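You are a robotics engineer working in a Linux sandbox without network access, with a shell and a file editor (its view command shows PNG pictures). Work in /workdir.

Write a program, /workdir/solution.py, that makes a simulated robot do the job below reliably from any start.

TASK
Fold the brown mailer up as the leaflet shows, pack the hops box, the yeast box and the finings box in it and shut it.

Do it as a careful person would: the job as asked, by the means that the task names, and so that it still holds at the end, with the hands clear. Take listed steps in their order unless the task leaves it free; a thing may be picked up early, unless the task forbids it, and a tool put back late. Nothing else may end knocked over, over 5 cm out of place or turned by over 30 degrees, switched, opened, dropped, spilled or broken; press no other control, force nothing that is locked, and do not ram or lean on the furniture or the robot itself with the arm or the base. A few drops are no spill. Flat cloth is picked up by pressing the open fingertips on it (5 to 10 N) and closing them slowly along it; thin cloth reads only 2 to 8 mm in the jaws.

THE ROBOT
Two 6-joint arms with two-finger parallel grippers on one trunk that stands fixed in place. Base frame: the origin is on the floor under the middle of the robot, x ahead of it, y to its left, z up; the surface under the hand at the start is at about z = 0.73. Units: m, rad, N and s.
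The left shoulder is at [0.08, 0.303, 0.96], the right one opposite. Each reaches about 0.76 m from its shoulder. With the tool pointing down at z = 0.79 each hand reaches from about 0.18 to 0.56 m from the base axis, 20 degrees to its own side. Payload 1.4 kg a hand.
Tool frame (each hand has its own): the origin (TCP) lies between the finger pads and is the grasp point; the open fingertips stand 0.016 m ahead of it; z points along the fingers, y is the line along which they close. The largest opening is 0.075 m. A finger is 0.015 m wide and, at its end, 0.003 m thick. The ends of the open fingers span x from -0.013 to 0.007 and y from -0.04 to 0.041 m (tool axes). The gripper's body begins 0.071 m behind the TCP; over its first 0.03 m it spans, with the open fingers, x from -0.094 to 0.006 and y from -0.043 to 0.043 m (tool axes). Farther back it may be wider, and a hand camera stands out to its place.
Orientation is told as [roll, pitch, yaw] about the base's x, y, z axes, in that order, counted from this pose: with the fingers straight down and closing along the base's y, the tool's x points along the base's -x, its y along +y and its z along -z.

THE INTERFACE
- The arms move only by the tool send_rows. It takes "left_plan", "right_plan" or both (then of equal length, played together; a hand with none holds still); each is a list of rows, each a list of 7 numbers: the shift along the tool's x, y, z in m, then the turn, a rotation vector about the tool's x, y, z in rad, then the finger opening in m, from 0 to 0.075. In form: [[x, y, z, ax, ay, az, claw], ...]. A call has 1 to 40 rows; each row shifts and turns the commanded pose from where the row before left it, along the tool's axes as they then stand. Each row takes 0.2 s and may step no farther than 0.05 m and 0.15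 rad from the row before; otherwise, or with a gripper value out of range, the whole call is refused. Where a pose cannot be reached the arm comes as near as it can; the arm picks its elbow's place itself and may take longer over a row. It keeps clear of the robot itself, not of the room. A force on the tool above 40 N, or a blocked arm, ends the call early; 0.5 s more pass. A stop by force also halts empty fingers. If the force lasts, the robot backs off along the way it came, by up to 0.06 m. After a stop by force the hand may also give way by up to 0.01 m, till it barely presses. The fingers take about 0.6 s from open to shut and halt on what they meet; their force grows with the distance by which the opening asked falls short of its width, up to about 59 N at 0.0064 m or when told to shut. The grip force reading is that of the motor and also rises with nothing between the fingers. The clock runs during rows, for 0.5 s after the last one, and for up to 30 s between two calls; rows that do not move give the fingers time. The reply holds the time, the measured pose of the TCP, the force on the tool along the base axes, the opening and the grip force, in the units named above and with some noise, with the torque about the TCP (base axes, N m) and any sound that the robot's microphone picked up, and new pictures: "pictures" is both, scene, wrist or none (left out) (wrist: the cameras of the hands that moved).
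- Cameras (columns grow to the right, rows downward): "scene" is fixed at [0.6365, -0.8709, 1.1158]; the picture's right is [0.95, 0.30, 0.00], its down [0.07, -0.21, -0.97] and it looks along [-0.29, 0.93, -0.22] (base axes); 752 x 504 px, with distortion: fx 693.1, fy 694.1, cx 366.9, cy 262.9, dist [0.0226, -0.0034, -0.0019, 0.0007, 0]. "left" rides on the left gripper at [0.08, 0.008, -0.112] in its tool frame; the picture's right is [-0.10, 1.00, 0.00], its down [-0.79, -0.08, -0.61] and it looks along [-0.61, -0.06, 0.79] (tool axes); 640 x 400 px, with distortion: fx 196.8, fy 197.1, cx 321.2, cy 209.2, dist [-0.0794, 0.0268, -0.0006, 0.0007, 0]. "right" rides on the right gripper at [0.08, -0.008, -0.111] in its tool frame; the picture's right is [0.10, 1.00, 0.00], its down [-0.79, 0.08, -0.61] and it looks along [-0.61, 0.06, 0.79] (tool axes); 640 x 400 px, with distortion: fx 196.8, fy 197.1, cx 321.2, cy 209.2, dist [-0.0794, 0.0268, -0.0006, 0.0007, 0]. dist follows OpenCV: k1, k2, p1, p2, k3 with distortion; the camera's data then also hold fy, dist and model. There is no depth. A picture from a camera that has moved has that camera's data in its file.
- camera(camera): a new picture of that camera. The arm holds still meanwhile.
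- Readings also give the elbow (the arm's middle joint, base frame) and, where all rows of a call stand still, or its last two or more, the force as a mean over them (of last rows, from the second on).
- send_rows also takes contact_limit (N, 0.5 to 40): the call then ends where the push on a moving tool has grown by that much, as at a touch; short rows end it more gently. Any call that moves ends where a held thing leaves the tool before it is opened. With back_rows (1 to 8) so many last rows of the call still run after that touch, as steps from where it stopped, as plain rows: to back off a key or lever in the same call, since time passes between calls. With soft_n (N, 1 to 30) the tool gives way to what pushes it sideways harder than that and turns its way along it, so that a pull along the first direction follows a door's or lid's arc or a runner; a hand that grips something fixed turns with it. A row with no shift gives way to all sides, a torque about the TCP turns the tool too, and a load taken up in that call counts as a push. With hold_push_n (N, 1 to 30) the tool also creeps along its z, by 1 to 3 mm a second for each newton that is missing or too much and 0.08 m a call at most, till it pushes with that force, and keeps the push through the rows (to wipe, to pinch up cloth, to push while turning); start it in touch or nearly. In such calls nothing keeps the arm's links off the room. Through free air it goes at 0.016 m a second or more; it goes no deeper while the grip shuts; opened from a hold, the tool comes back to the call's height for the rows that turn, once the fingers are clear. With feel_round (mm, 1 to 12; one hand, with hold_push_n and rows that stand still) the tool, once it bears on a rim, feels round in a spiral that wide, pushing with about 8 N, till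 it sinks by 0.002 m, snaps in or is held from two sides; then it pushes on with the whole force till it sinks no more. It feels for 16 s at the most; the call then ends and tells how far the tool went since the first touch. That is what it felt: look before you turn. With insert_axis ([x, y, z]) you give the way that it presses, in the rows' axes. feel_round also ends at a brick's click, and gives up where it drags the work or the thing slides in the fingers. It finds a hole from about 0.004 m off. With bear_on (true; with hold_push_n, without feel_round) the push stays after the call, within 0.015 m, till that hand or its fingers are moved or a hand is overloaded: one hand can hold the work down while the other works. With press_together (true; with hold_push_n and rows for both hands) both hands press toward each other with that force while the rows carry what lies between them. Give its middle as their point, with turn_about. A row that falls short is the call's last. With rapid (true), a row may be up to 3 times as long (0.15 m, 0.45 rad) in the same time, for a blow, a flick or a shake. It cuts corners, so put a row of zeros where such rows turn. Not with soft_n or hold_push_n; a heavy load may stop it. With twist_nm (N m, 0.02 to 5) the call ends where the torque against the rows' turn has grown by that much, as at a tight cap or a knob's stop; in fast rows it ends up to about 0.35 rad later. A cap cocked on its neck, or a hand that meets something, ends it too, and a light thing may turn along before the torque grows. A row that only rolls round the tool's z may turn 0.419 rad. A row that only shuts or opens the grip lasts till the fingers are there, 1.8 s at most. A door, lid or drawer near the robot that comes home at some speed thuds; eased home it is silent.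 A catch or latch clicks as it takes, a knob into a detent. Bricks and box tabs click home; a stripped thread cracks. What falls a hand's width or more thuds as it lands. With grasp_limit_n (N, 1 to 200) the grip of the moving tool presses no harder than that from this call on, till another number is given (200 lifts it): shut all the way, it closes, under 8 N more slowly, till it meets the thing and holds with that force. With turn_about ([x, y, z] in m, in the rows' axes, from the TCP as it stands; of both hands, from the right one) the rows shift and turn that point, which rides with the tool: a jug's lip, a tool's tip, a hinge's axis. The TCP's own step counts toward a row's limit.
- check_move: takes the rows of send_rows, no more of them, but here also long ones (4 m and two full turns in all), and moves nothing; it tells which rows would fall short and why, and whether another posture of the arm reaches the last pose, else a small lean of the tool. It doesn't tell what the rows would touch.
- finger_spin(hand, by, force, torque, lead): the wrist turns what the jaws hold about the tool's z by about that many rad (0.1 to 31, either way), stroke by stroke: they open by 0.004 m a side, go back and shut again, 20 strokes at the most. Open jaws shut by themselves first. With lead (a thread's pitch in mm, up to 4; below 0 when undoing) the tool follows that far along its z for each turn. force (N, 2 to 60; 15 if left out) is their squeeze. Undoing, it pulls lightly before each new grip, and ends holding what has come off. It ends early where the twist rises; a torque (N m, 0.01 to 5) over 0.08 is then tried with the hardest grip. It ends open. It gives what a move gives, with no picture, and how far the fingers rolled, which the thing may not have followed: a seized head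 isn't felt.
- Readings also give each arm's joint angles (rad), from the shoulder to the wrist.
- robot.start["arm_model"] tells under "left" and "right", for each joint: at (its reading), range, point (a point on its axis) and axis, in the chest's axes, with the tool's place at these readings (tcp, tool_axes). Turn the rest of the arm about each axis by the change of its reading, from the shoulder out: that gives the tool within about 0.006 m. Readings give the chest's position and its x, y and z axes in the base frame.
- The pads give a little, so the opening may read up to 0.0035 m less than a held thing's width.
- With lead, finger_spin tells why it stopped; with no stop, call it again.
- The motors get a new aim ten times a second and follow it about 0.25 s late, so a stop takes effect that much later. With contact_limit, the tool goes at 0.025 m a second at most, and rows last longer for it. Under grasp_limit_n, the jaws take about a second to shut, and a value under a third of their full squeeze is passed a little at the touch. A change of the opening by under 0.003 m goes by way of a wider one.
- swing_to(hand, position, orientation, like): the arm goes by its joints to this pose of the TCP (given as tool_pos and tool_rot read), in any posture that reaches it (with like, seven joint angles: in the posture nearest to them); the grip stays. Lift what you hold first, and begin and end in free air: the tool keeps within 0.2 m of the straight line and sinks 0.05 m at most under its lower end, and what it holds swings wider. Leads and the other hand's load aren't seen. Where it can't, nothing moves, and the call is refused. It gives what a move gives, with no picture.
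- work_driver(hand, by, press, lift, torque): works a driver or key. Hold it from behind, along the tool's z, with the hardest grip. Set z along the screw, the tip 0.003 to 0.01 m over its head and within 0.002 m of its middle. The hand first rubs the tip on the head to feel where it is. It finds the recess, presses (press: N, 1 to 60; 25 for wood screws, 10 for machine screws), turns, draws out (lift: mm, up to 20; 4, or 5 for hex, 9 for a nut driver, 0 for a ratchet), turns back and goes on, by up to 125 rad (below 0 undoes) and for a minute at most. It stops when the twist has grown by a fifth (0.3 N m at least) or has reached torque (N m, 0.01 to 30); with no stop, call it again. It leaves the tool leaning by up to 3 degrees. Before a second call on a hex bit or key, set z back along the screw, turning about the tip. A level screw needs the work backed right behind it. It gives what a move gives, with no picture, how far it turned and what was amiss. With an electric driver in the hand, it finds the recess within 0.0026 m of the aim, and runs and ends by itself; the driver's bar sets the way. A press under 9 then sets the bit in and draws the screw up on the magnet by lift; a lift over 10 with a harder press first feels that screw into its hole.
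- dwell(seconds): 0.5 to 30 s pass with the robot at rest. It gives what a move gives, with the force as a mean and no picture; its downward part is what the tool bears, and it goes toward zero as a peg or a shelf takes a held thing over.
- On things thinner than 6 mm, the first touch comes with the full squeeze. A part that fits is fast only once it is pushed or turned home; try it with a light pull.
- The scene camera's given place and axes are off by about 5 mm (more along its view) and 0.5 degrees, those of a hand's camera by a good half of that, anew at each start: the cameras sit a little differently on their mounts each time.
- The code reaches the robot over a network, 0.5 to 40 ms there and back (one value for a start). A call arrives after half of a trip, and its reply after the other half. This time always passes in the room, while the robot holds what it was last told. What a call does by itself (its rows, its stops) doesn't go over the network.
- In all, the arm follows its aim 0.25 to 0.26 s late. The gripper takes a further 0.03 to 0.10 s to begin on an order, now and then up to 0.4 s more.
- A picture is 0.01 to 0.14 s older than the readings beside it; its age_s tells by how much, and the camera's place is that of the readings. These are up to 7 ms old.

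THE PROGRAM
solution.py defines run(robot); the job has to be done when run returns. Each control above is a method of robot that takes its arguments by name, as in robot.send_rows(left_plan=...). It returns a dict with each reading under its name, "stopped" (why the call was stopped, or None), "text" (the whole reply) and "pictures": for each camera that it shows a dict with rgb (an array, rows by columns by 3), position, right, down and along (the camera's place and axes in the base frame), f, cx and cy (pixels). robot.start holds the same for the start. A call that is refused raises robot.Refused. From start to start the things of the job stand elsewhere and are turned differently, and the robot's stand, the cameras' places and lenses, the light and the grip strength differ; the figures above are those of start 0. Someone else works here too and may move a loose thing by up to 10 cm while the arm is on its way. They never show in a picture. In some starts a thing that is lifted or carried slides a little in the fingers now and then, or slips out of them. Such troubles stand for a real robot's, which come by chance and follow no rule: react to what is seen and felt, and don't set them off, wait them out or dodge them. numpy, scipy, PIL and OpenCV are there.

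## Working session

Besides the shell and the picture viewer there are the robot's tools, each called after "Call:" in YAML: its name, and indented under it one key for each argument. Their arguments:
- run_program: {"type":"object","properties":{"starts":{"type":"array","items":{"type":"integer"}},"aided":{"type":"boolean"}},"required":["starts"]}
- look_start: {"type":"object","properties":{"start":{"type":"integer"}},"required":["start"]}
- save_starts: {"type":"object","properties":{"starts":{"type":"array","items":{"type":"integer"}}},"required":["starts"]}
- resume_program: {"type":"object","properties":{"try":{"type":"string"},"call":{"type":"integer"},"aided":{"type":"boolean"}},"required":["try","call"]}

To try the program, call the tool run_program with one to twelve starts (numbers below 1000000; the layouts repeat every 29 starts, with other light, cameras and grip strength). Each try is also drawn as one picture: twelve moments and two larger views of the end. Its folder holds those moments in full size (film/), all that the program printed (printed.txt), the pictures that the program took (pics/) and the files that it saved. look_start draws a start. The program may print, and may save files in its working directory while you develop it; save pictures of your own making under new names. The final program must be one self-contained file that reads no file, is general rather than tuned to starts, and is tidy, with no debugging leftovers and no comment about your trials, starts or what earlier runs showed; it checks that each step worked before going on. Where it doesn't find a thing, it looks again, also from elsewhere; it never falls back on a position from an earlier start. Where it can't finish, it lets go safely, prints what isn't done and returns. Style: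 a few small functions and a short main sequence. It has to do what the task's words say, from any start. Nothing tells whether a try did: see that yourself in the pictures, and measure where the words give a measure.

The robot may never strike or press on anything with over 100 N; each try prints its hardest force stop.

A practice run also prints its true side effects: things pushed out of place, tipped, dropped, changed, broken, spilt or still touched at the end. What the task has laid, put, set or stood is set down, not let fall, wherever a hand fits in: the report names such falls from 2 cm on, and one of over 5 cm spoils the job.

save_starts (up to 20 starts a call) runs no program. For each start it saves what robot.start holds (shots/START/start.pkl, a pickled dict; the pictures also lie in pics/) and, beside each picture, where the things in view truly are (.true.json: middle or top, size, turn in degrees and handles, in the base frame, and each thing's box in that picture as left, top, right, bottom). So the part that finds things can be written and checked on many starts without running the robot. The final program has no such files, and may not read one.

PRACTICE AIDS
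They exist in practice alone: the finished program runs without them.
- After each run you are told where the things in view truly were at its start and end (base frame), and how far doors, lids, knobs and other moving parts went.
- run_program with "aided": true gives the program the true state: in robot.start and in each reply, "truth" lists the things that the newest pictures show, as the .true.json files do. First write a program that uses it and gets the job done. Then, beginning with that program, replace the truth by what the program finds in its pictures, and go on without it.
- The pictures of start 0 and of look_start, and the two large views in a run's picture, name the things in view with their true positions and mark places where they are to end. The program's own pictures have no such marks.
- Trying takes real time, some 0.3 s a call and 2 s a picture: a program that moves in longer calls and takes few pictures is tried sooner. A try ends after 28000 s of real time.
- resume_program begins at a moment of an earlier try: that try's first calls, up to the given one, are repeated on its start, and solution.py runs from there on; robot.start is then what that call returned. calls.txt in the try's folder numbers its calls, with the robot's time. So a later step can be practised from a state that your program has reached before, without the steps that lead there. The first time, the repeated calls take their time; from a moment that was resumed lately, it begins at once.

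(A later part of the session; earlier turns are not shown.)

```bash
cd /workdir && wc -l src/*.py && cat mk final && cat src/a_core.py
```

```text
  332 src/a_core.py
  295 src/b_card.py
   94 src/c_things.py
  124 src/d_moves.py
   38 src/d_survey.py
  332 src/e_fold.py
  190 src/f_pack.py
  111 src/g_shut.py
   36 src/h_main.py
   78 src/z_dev.py
 1630 total
#!/bin/bash
cat /workdir/src/[a-z]_*.py /workdir/dev/$1.py > /workdir/solution.py; python -m py_compile /workdir/solution.py
#!/usr/bin/env python
import glob,re,py_compile
s=''.join(open(f).read() for f in sorted(glob.glob('/workdir/src/[a-y]_*.py')))
s='\n'.join(re.sub(r'  #D .*','',l) for l in s.split('\n') if not l.endswith('#D'))
open('/workdir/solution.py','w').write(s);py_compile.compile('/workdir/solution.py',doraise=True)
print(len(s.split('\n')),'lines; long:',sum(len(l)>120 for l in s.split('\n')))
"""Fold the brown mailer, pack the three boxes in it and shut it.

Lengths are in mm and angles in degrees, except for joints (rad). The mailer's own axes are
u (toward the lid), v (to the left) and z (up from the table), from the middle of its base.
A side is +1 for left and -1 for right; most moves are written for the left and mirrored.
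"""
import re
from contextlib import suppress
from functools import cached_property
from itertools import product

import cv2
import numpy as np
from scipy.ndimage import map_coordinates
from scipy.spatial.distance import cdist
from scipy.spatial.transform import Rotation

LEFT, RIGHT = SIDES = (1, -1)
SIDE_NAME = {LEFT: "left", RIGHT: "right"}
TABLE_HEIGHT = 730.0


class Trouble(Exception):
    """A step that could not be brought to its end."""


class Interrupted(Trouble):
    """A move that was stopped, or a grip that caught nothing; the step may be tried again."""


# ---------------------------------------------------------------- geometry

def frame(origin=(0, 0, 0), axes=np.eye(3)):
    matrix = np.eye(4)
    matrix[:3, :3], matrix[:3, 3] = axes, origin
    return matrix


def turned(vector):
    return cv2.Rodrigues(np.asarray(vector, float))[0]


def nudge(six):
    """The frame of a shift (first three numbers) and a rotation vector (last three)."""
    return frame(six[:3], turned(six[3:]))


def on_table(x, y, yaw):
    return frame((x, y, 0), turned((0, 0, np.radians(yaw))))


def carry(matrix, points):
    return np.asarray(points, float) @ matrix[:3, :3].T + matrix[:3, 3]


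def difference(start, end):
    """Shift and rotation vector that lead from one frame to another, in the axes of the first."""
    step = np.linalg.inv(start) @ end
    return np.r_[step[:3, 3], Rotation.from_matrix(step[:3, :3]).as_rotvec()]


def cos(degrees):
    return np.cos(np.radians(degrees))


def sin(degrees):
    return np.sin(np.radians(degrees))


def blend(key, table):
    """The values of a table, interpolated between its keys."""
    return [np.interp(key, list(table), column) for column in zip(*table.values())]


def sample(image, spots):
    """The values of an image at these spots (column, row)."""
    if image.ndim == 3:
        return np.stack([sample(layer, spots) for layer in np.moveaxis(image, 2, 0)], -1)
    return map_coordinates(image, [spots[..., 1], spots[..., 0]], order=1, mode="nearest")


def in_mm(position):
    """A position as the robot tells it, in mm and counted from the table top."""
    return np.asarray(position, float) * 1000 - (0, 0, TABLE_HEIGHT)


# ---------------------------------------------------------------- arms

FINGERS_DOWN = np.diag([-1.0, 1.0, -1.0])
TIP_TO_TCP = frame((0, 0, -16))
WRIST_TO_TIP = np.array([44, 0, 182.5])
CAMERA_END = (100, 0, -135)
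HAND_PARTS = (((10, 37, 0), (-70, 35, -87), (12, 50, -45), (8, 60, -87)),
              ((8, 0, -85), (8, 60, -85), (-10, 60, -140), (-10, 0, -140)))
CHEST_CORNER = (170, 392, 150)
JOINT_LOW = np.array([-2.583, -1.536, 0.78, -1.536, 0.035, -2.059])
JOINT_HIGH = np.array([3.019, 2.059, 3.054, 1.536, 3.107, 2.059])
STIFFNESS = np.array([300, 300, 300, 20, 20, 10]) * 1000
FRICTION_LAG = np.array([0.5, 3, 1.5, 8, 7.5, 11]) / 1000
# Errors of an arm: joint offsets, place of its foot, place of its camera, sag and backlash.
TRIM_USUAL = np.r_[np.zeros(18), 4, 2, 8, 4, 2, 2, -1.3, -1, 0, -2.2, -2.1, -3.5] / 1000
TRIM_SPREAD = np.r_[0.02, 0.015, 0.015, [0.04] * 3, 12, 8, 6, 0.006, 0.006, 1e-4, [3] * 3, [0.006] * 3,
                    [0.008] * 4, [0.002] * 2, [0.001] * 6]


def hand_axes(yaw, lean, pitch):
    """Yaw turns the jaws, lean tilts the pads, and pitch swings the fingers in the pads' plane."""
    return Rotation.from_euler("ZXY", (yaw, lean, pitch), degrees=True).as_matrix() @ FINGERS_DOWN


def hand_frame(stop):
    """The fingertips' frame at a stop: x, y, z, yaw, lean, pitch, opening and the push (N) along x, y, z."""
    return frame(stop[:3], hand_axes(*stop[3:6]))


def opened(stop, opening):
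    return np.r_[stop[:6], opening, stop[7:]]


def at_height(stop, z):
    """The same stop at another height, in free air."""
    return np.r_[stop[:2], z, stop[3:7], 0, 0, 0]


class Arm:
    """Kinematics of one arm, with the errors of its readings."""

    def __init__(self, side, reply):
        self.side, self.name = side, SIDE_NAME[side]
        self.foot = frame((60, 300 * side, 960 - TABLE_HEIGHT))
        self.trim = TRIM_USUAL.copy()
        self.drive = np.zeros(6)
        self.table_tint, self.way_back = None, []
        self.read(reply)
        self.restart(self.opening)

    def forward(self, q):
        """The fingertips' frame at these joint angles, seen from the arm's foot."""
        links = (((0, 0, 0), (0, 0, -self.side * q[0])), ((20, 0, 0), (0, q[1], 0)),
                 ((0, 0, 264), (0, q[2], 0)), ((-60, 0, 245), (0, q[3], 0)),
                 ((0, 0, 74), (self.side * (np.pi / 2 - q[4]), 0, 0)), ((0, 0, 0), (0, 0, -self.side * q[5])))
        place, axes = np.zeros(3), np.eye(3)
        for offset, rotation in links:
            place, axes = place + axes @ offset, axes @ turned(rotation)
        return frame(place + axes @ WRIST_TO_TIP, axes)

    def inverse(self, tip):
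        """The joint angles for a fingertip frame that is given from the arm's foot."""
        wrist, fingers, up = carry(tip, -WRIST_TO_TIP), tip[:3, 2], np.array([0, 0, 1.0])
        heading = np.arctan2(wrist[1], wrist[0])
        out = np.array([np.cos(heading), np.sin(heading), 0])
        sideways = np.arcsin(np.clip(fingers @ np.cross(up, out), -1, 1))
        dip = np.arctan2(fingers @ out, fingers[2]) % (2 * np.pi)
        reach, height = wrist @ out - 20 - 74 * np.sin(dip), wrist[2] - 74 * np.cos(dip)
        upper, fore, kink = 264, np.hypot(60, 245), np.arctan2(60, 245)
        bend = np.arccos(np.clip((reach ** 2 + height ** 2 - upper ** 2 - fore ** 2) / (2 * upper * fore), -1, 0.95))
        shoulder = np.arctan2(reach, height) - np.arctan2(fore * np.sin(bend), upper + fore * np.cos(bend))
        unrolled = out * np.cos(dip) - up * np.sin(dip)
        roll = np.arctan2(np.cross(unrolled, tip[:3, 0]) @ fingers, unrolled @ tip[:3, 0])
        return np.array([-self.side * heading, shoulder, bend + kink, dip - shoulder - bend - kink,
                         np.pi / 2 + self.side * sideways, -self.side * roll])

    @staticmethod
    def joint_errors(q, drive, trim):
        dip = q[1] + q[2] + q[3]
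        load = np.array([np.sin(q[1]), np.sin(q[1] + q[2]), np.sin(dip), -np.cos(q[4]) * np.cos(dip)])
        sag = trim[18:22] * load + np.r_[0, 0, trim[22:24]] * np.tanh(25 * load)
        return trim[:6] + np.r_[0, sag, 0] + trim[24:] * drive

    def true_tip(self, q, drive, trim):
        return self.foot @ nudge(trim[6:12]) @ self.forward(q + self.joint_errors(q, drive, trim))

    def joints_for(self, stop):
        """The joint readings at which the fingertips truly are at a stop."""
        q = self.inverse(np.linalg.inv(self.foot @ nudge(self.trim[6:12])) @ hand_frame(stop))
        return q - self.joint_errors(q, self.drive, self.trim)

    def give(self, q, push):
        """How far the soft joints give when the fingertips push with this force."""
        if not push.any():
            return 0
        levers = np.array([self.forward(q + step)[:3, 3] for step in np.eye(6) / 1000]) - self.forward(q)[:3, 3]
        return levers * 1000 @ push / STIFFNESS

    def room(self, stop):
        """How far (rad) the joints stay from their limits at a stop, and the camera (dm) from the robot's chest."""
        q = self.joints_for(stop)
        camera = carry(hand_frame(stop), CAMERA_END)
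        return min(*(q - JOINT_LOW), *(JOINT_HIGH - q), (np.abs(camera) - CHEST_CORNER).max() / 100)

    def read(self, reply):
        axes = Rotation.from_euler("xyz", reply[self.name + "_tool_rot"]).as_matrix() @ FINGERS_DOWN
        self.told = frame(in_mm(reply[self.name + "_tool_pos"]), axes) @ np.linalg.inv(TIP_TO_TCP)
        self.q = self.inverse(np.linalg.inv(self.foot) @ self.told)
        self.opening = reply[self.name + "_gripper_width"] * 1000

    @property
    def tip(self):
        return self.true_tip(self.q, self.drive, self.trim)

    def standing(self, opening):
        """The stop at which the hand now is."""
        angles = Rotation.from_matrix(self.tip[:3, :3] @ FINGERS_DOWN).as_euler("ZXY", degrees=True)
        return np.r_[self.tip[:3, 3], angles, opening, 0, 0, 0]

    def restart(self, opening):
        """Count the next rows from where the arm stands."""
        self.stop, self.aim, self.sent = self.standing(opening), self.q, self.told @ TIP_TO_TCP
        self.adrift, self.behind = True, False

    def step(self, stop):
        """The row that leads on toward a stop, aimed ahead by what the push and the joints' friction take."""
        turn = self.joints_for(stop) - self.aim
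        haste = max(1, np.abs(turn).max() / 0.16)
        q, self.drive = self.aim + turn / haste, np.clip(self.drive + turn / 0.004, -1, 1)
        target = self.foot @ self.forward(q + FRICTION_LAG * self.drive + self.give(q, stop[7:])) @ TIP_TO_TCP
        step = difference(self.sent, target)
        rows = max(1, np.linalg.norm(step[:3]) / 49, np.linalg.norm(step[3:]) / 0.148)
        self.stop, self.aim, self.sent, self.behind = stop, q, self.sent @ nudge(step / rows), haste * rows > 1
        return np.r_[step[:3] / rows / 1000, step[3:] / rows, np.clip(stop[6], 0, 75) / 1000].tolist()


class Picture:
    """A picture, with the camera's place as well as it is known."""

    def __init__(self, data, arm=None):
        self.rgb, self.arm = np.asarray(data["rgb"]), arm
        self.lens = np.array([[data["f"], 0, data["cx"]], [0, data.get("fy", data["f"]), data["cy"]], [0, 0, 1.0]])
        self.distortion = np.array(data.get("dist", np.zeros(5)), float)
        self.mount = frame(in_mm(data["position"]), np.array([data["right"], data["down"], data["along"]]).T)
        if arm:
            self.mount = np.linalg.inv(arm.told) @ self.mount
            self.q, self.drive, self.opening = arm.q, arm.drive, arm.opening

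    @cached_property
    def logs(self):
        return np.log(cv2.GaussianBlur(self.rgb.astype(np.float32), (0, 0), 0.7) + 6)

    @cached_property
    def edges(self):
        return Edges(self)

    @cached_property
    def hand_mask(self):
        """The pixels that the camera's own open hand covers."""
        mask = np.zeros(self.rgb.shape[:2], np.uint8)
        for part, side in product(HAND_PARTS, SIDES):
            cv2.fillConvexPoly(mask, cv2.convexHull(np.int32(self.project(self.mount, np.multiply(part, (1, side, 1))))), 1)
        return mask

    def camera(self, trim=None):
        if not self.arm:
            return self.mount
        trim = self.arm.trim if trim is None else trim
        return self.arm.true_tip(self.q, self.drive, trim) @ self.mount @ nudge(trim[12:18])

    def project(self, camera, points):
        seen = (points - camera[:3, 3]) @ camera[:3, :3]
        depth = np.maximum(seen[..., 2], 1.0)
        x, y = seen[..., 0] / depth, seen[..., 1] / depth
        k1, k2, p1, p2, k3 = self.distortion
        r = np.minimum(x * x + y * y, 6.0)
        gain = 1 + r * (k1 + r * (k2 + r * k3))
        x, y = x * gain + 2 * p1 * x * y + p2 * (r + 2 * x * x), y * gain + p1 * (r + 2 * y * y) + 2 * p2 * x * y
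        return np.stack([x, y], -1) * np.diag(self.lens)[:2] + self.lens[:2, 2]

    def shows(self, pixels, border=4):
        return ((pixels > border) & (pixels < np.array(self.rgb.shape[1::-1]) - 1 - border)).all(-1)


class Rig:
    """Both arms and the cameras.

    The lane is the y along which the mailer is worked on; on its firm side the flat blank can be pressed down."""

    def __init__(self, robot):
        self.robot, self.reply = robot, robot.start
        self.arms = {side: Arm(side, robot.start) for side in SIDES}
        self.lane, self.firm_side, self.clicks = 0, RIGHT, 0

    def take(self, reply):
        self.reply = reply
        self.clicks += reply["text"].count("click")
        for arm in self.arms.values():
            arm.read(reply)

    def pictures(self):
        arms = {arm.name: arm for arm in self.arms.values()}
        return [Picture(data, arms.get(name)) for name, data in self.reply["pictures"].items()]

    def path(self, ways, speed):
        """The hands' stops for each row of a move."""
        starts = [self.arms[side].stop for side in ways]
        for ends in zip(*ways.values()):
            legs = np.abs(np.subtract(ends, starts))
            rows = np.maximum(np.linalg.norm(legs[:, :3], axis=1) / (0.2 * speed), legs[:, 3:6].sum(1) / 7)
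            for share in np.linspace(0, 1, int(max(rows + legs[:, 7:] @ (0.3, 0.3, 0.1))) + 2)[1:]:
                yield [opened(a + (b - a) * share, b[6]) for a, b in zip(starts, ends)]
            starts = ends

    def move(self, ways, speed=200, pictures="none", **options):
        """Lead each hand through its stops (ways: side -> stops), in step.

        The robot also stops where card gives way between the jaws; such a move is taken up again."""
        arms, path = [self.arms[side] for side in ways], list(self.path(ways, speed))
        while path:
            plans, done = {arm.name + "_plan": [] for arm in arms}, [0]
            while done[-1] < len(path) and len(done) <= 40:
                for arm, stop in zip(arms, path[done[-1]]):
                    plans[arm.name + "_plan"].append(arm.step(stop))
                done.append(done[-1] + (not any(arm.behind for arm in arms)))
            self.take(self.robot.send_rows(pictures=pictures if done[-1] == len(path) else "none", **plans, **options))
            cut = re.search(r"stopped in row (\d+).*left the tool", self.reply["text"])
            for arm in self.arms.values():
                if self.reply["stopped"] or arm.name + " hand out of reach" in self.reply["text"]:
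                    arm.restart(arm.stop[6])
            if self.reply["stopped"] and "left the tool" not in self.reply["text"]:
                raise Interrupted("the arm was stopped")
            path = path[done[int(cut[1]) if cut else -1]:]

    def swing(self, side, stop):
        """Go to a stop in free air by the joints; this also fixes the pose that rows count from."""
        arm = self.arms[side]
        arm.adrift, arm.behind = False, True
        while arm.behind:
            arm.step(opened(stop, arm.stop[6]))
        position = (arm.sent[:3, 3] + (0, 0, TABLE_HEIGHT)) / 1000
        angles = Rotation.from_matrix(arm.sent[:3, :3] @ FINGERS_DOWN).as_euler("xyz")
        self.take(self.robot.swing_to(hand=arm.name, position=position.tolist(), orientation=angles.tolist()))

    def wait(self, seconds):
        self.take(self.robot.dwell(seconds=seconds))
```

```bash
cd /workdir && cat src/c_things.py src/d_moves.py src/d_survey.py
```

```text
# ---------------------------------------------------------------- seeing the table and the boxes

GRID = np.stack(np.meshgrid(np.arange(0, 900, 5.0), np.arange(-600, 650, 5.0), 0, indexing="ij"), -1)[:, :, 0]
CORNERS = np.array([(x, y, z) for z in (0, 1) for x, y in ((-0.5, -0.5), (0.5, -0.5), (0.5, 0.5), (-0.5, 0.5))])
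BOX_SIZE = {"hops": (74, 48, 17), "finings": (56, 38, 16), "yeast": (64, 44, 16)}


def grown(cells, mm):
    return cv2.distanceTransform(np.uint8(~cells), cv2.DIST_L2, 5) * 5 <= mm


def cells_under(points):
    """The cells of the grid within the hull of some points."""
    hull = cv2.convexHull(np.int32(np.round((np.asarray(points)[:, 1::-1] - GRID[0, 0, 1::-1]) / 5)))
    return cv2.fillConvexPoly(np.zeros(GRID.shape[:2], np.uint8), hull, 1) > 0


def cells_under_blank(place):
    return np.any([cells_under(carry(on_table(*place), points)) for points, _ in RIMS.values()], axis=0)


def tints(picture):
    """How much redder than green, and how much greener than blue, each pixel is."""
    return picture.logs[..., :2] - picture.logs[..., 1:]


def map_table(rig, mailer, pictures):
    """The cells where bare table shows. Each arm learns the table's tint in its camera."""
    blank = cells_under_blank(mailer.place)
    around = grown(blank, 35) & ~grown(blank, 10)
    bare, seen, table_tints = 0.0, 0.5, {arm: [] for arm in rig.arms.values()}
    for picture in pictures:
        camera = picture.camera()
        pixels = picture.project(camera, GRID)
        tint, shade = sample(cv2.blur(tints(picture), (3, 3)), pixels), sample(picture.logs[..., 1], pixels)
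        shown = picture.shows(pixels) & (np.linalg.norm(GRID - camera[:3, 3], axis=2) < 3 * camera[2, 3])
        warm = tint.sum(2) > 0.18
        table = around & shown & warm
        if table.sum() > 100:
            table_tints[picture.arm].append(np.median(tint[table], axis=0))
            light = shade > np.median(shade[table]) - 0.65
            bare += shown & light & (np.abs(tint - table_tints[picture.arm][-1]) < (0.045, 0.09)).all(2)
            seen += shown & (light | warm)
    for arm, found in table_tints.items():
        arm.table_tint = np.median(found, axis=0)
    return cv2.medianBlur(np.uint8(bare / seen > 0.45), 5) > 0


def fit_box(picture, name, patch, floor):
    """The place at which a box covers a patch of pixels best, and by about how many mm that is in doubt."""
    camera = picture.camera()
    ways = np.array([cos(np.arange(0, 360, 15)), sin(np.arange(0, 360, 15))])

    def misses(values):
        corners = carry(on_table(*values[:3]), CORNERS * BOX_SIZE[name]) + (0, 0, floor)
        return (picture.project(camera, corners) @ ways).max(0) + values[3] - (patch @ ways).max(0)

    def doubt(values):
        shown, maybe_hidden = np.split(np.sort(misses(values)), [16])
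        return scale * np.sqrt(np.mean(shown ** 2) + 0.04 * np.mean(maybe_hidden ** 2) + 0.25)

    ray = camera[:3, :3] @ np.r_[cv2.undistortPoints(patch.mean(0), picture.lens, picture.distortion).ravel(), 1]
    distance = (camera[2, 3] - floor - 10) / max(-ray[2], 1e-3)
    scale = distance * np.linalg.norm(ray) / picture.lens[0, 0]
    guesses = [np.r_[(camera[:3, 3] + ray * distance)[:2], yaw, 0] for yaw in (0, 45, 90, 135)]
    fits = [robust_fit(misses, guess, guess, np.array([30, 30, 30, 0.15]), 0.5, 4, rounds=5)[0] for guess in guesses]
    return min(fits, key=doubt)[:3], min(map(doubt, fits))


def patches(mask):
    """The patches of a mask: each by itself, and also joined with those close by."""
    _, labels, stats, _ = cv2.connectedComponentsWithStats(cv2.morphologyEx(np.uint8(mask), cv2.MORPH_CLOSE, None))
    kept = (labels > 0) & (stats[labels, 4] > 40) & (stats[labels, 4] < 20000)
    groups = cv2.connectedComponents(cv2.dilate(np.uint8(kept), np.ones((21, 21))))[1] * kept
    single = [labels == label for label in np.unique(labels[kept])]
    joined = [groups == group for group in np.unique(groups[kept]) if np.ptp(labels[groups == group])]
    return [patch for patch in single + joined if patch.sum() > 90]


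def spot_box(pictures, name, floor=0):
    """The place (x, y, yaw) of a box, from the picture that shows it best; None if none shows it well."""
    fits = [(None, 2.4)]
    for picture in pictures:
        red, yellow = np.moveaxis(tints(picture) - picture.arm.table_tint, 2, 0)
        colours = {"hops": (red < -0.2) & (yellow > -0.12), "finings": red - np.maximum(yellow, 0) > 0.24,
                   "yeast": yellow - 1.2 * np.abs(red) > 0.14}
        for patch in patches(colours[name]):
            pixels, around = np.argwhere(patch)[:, ::-1], cv2.dilate(np.uint8(patch), np.ones((13, 13))) > patch
            if picture.shows(pixels, 1).all() and colours["hops"][around].mean() < 0.4:
                fits.append(fit_box(picture, name, pixels, floor))
    D.fits = fits  #D
    return min(fits, key=lambda fit: fit[1])[0]


# ---------------------------------------------------------------- basic moves

TRAVEL_HEIGHT = 130
# Places from which the hands look at the mailer: u, v, z, yaw, lean and pitch of the left one.
VIEWS = ((-70, 200, 190, -50, 0, -35), (-30, 190, 230, -80, 0, -15), (-40, 230, 230, -25, -15, -15))


def way_to(rig, side, stop, height=TRAVEL_HEIGHT):
    """Stops that lead up, across and down to a stop."""
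    now = rig.arms[side].stop
    return [at_height(now, max(now[2], height)), at_height(stop, max(stop[2], height)), stop]


def travel(rig, stops, height=TRAVEL_HEIGHT, **options):
    rig.move({side: way_to(rig, side, stop, height) for side, stop in stops.items()}, **options)


def rest_stop(rig, side):
    return Mailer((0, rig.lane, 0)).stop(side, 330, 290, 170, -35, 0, -10, 75)


def check_grip(rig, side, least=0.8, most=7):
    if not least < rig.arms[side].opening < most:
        raise Interrupted("the jaws do not hold what they should")


def let_go(rig):
    """Put back a box that is being carried, open the jaws and draw each hand back along its fingers."""
    for side, arm in rig.arms.items():
        with suppress(Interrupted):
            if arm.way_back and arm.opening > 25:
                rig.move({side: [at_height(arm.stop, max(arm.stop[2], 100)), *arm.way_back]}, speed=80)
        here, arm.way_back = arm.standing(min(arm.opening + 30, 75)), []
        back = np.r_[carry(hand_frame(here), (0, 0, -110 * (here[2] < 185))), here[3:]]
        with suppress(Interrupted):
            rig.move({side: [here] * 3 + [back]}, speed=100, grasp_limit_n=200)


def across(mailer, side, u, v, yaw=0, finger=1, pitch=-15):
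    """Stops for a finger that works across the crease at (u, v): so far out from it, so high, leaning so."""
    out = hand_axes(yaw, 0, 0)[:2, 1] * finger

    def stop(distance, z, lean, opening=0, inward=0, down=0):
        return mailer.stop(side, *((u, v) + out * distance), z, yaw, lean * finger, pitch, opening, finger,
                           (*(-out * inward), -down))
    return stop


def land(rig, stops, height=TRAVEL_HEIGHT):
    """Set the fingertips down at these stops; how much higher than expected each hand finds its ground."""
    travel(rig, {side: at_height(stop, stop[2] + 10) for side, stop in stops.items()}, height)
    rig.move({side: [np.r_[at_height(stop, stop[2] - 0.5)[:7], 0, 0, -4]] for side, stop in stops.items()}, speed=20)
    return {side: np.eye(10)[2] * (rig.arms[side].tip[2, 3] - stop[2]) for side, stop in stops.items()}


def lift_edge(rig, side, flap, length, hold, angle=44, force=10):
    """Bend a flap up off the table by friction on its edge, while the other hand holds the card down."""
    def stop(turn, down):
        return flap(length * cos(turn), length * sin(turn) + 1, 0.6 * turn - 11, 60, force * cos(turn),
                    force * sin(turn) + down) + ground[side]

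    ground = land(rig, {side: flap(length + 3, 1, -11, 70), -side: hold})
    rig.move({side: [flap(length - 3, 1, -11, 60, 3, 6) + ground[side], stop(0, 7)], -side: [hold + ground[-side]] * 2})
    rig.move({side: [stop(0, down) for down in (5, 3, 1, -1)]
              + [stop(turn, -1) for turn in (2, 5, *np.linspace(9, angle, 7))]}, speed=30)  #D lifted
    rig.move({side: [flap(length, length * sin(angle), -11, 70), flap(length + 15, length * sin(angle), -11, 70)]})


def hold_down(rig, side, hold, height=TRAVEL_HEIGHT):
    rig.move({side: [hold + land(rig, {side: hold}, height)[side]]})


def bear_on(rig, side, push):
    """Push on from where the fingertips have got to, harder and harder, till the hand feels this force."""
    arm = rig.arms[side]
    for share in (0.4, 0.8, 0.8, 0.9, 1, 1.1, 1.2, 1.3):
        rig.move({side: [np.r_[arm.tip[:3, 3], arm.stop[3:7], share * push]] * 3}, speed=30)  #D bear
        if np.linalg.norm(rig.reply[arm.name + "_ft_force"]) > np.linalg.norm(push):
            break


def look(rig, mailer, goal=None, sides=SIDES):
    """Find the mailer anew. The goal holds the folds that were worked on, with the angles they should be within."""
    goal = goal or {}
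    springy = [name for name in ("back", "lid", "front") if mailer.folds["back"] > 10 and mailer.folds[name]]
    ranges = {name: (mailer.folds[name] - 20, mailer.folds[name] + 20) for name in springy}
    ranges |= {name: (min(low, -4), high + 26) for name, (low, high) in goal.items()}
    hoped = Mailer(mailer.place, mailer.folds | {name: np.mean(limits) for name, limits in goal.items()})
    anchor = Mailer((np.clip(mailer.place[0], 340, 420), np.clip(mailer.place[1], -80, 80), 0))
    pictures = []
    for view in VIEWS:
        rig.move({side: way_to(rig, side, anchor.stop(side, *view, 75), 100) for side in sides}, pictures="wrist")
        pictures += rig.pictures()
        for side in sides:
            arm = rig.arms[side]
            if arm.adrift or np.linalg.norm(arm.tip[:3, 3] - arm.stop[:3]) > 4:
                rig.swing(side, anchor.stop(side, *view))
        for reach in (40, 144):
            found = max((track(pictures, guess, ranges, reach) for guess in (hoped, mailer)[:1 + bool(goal)]),
                        key=lambda option: merit(pictures, option))
            met, expected = support(pictures, found)
            if met > 0.55 * expected:
                mailer.place, mailer.folds = found.place, found.folds
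                report(mailer, met / expected, ranges)  #D
                return
    raise Trouble("the mailer is not to be seen")


def attempt(rig, mailer, goal, step, *arguments):
    """Try a step and look at the outcome; whether the folds are then within their goal."""
    try:
        step(rig, mailer, *arguments)
    except Interrupted:
        note("interrupted", step.__name__)  #D
        let_go(rig)
    look(rig, mailer, goal)
    return all(low <= mailer.folds[name] <= high for name, (low, high) in goal.items())


def achieve(rig, mailer, complaint, goal, step, *arguments, tries=3):
    if not any(attempt(rig, mailer, goal, step, *arguments) for _ in range(tries)):
        raise Trouble(complaint)


# Views of the flat blank: a sideways shift of both hands, then x, y, z, yaw, lean and pitch of the left one.
SURVEY = ((0, -10, 190, 220, -35, 0, -15), (0, -30, 170, 170, 0, -10, 0), (-80, 20, 140, 90, -80, 0, -25),
          (-90, 60, 140, 130, -40, -20, -20), (-70, -30, 140, 80, 20, -30, 0), (0, 30, 150, 70, -90, 10, 0),
          (80, 80, 150, 90, 0, -25, -15), (90, -20, 140, 130, -70, -15, -10), (70, 40, 140, 80, -20, 0, 8),
          (0, -20, 150, 70, 10, -5, -25), (0, 50, 170, 150, -60, 15, 5), (0, 160, 170, 180, -70, 0, -20),
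          (0, 150, 270, 190, 0, 0, -25), (0, 0, 330, 190, 0, 0, -5))


def sight_blank(picture, mailer):
    """The sighting of the flat blank in a picture; it is sought all over the table if it is not where expected."""
    guess = Mailer(mailer.place)
    for _ in range(2):
        camera, covariance, agreeing = place_camera(picture, guess)
        if agreeing > 110:
            mailer.place = guess.place
            return picture, np.linalg.inv(on_table(*guess.place)) @ camera, covariance
        search([picture], guess, 210, 54, 15)
    return None


def survey(rig):
    """Look at the flat blank from many postures, to learn where it lies and where the hands truly are."""
    mailer, pictures, sightings = Mailer((340, 0, 0)), [], []
    for _ in range(3):
        for shift, u, v, z, *angles in SURVEY:
            anchor = Mailer((np.clip(mailer.place[0], 330, 360), np.clip(mailer.place[1], -50, 50), 0))
            stops = {side: anchor.stop(side, u, v + shift * side, z, *angles, opening=75) for side in SIDES}
            rig.move({side: [stop] * 2 for side, stop in stops.items()}, pictures="wrist")
            pictures += rig.pictures()
            sightings += filter(None, (sight_blank(picture, mailer) for picture in pictures[-2:]))
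            if 0 < len(sightings) < 6:
                calibrate(rig, mailer, sightings)
        if len(sightings) > 12 and calibrate(rig, mailer, sightings) < 1:
            return mailer, pictures
        pictures, sightings = [], []
    raise Trouble("the flat mailer is not to be seen")
```

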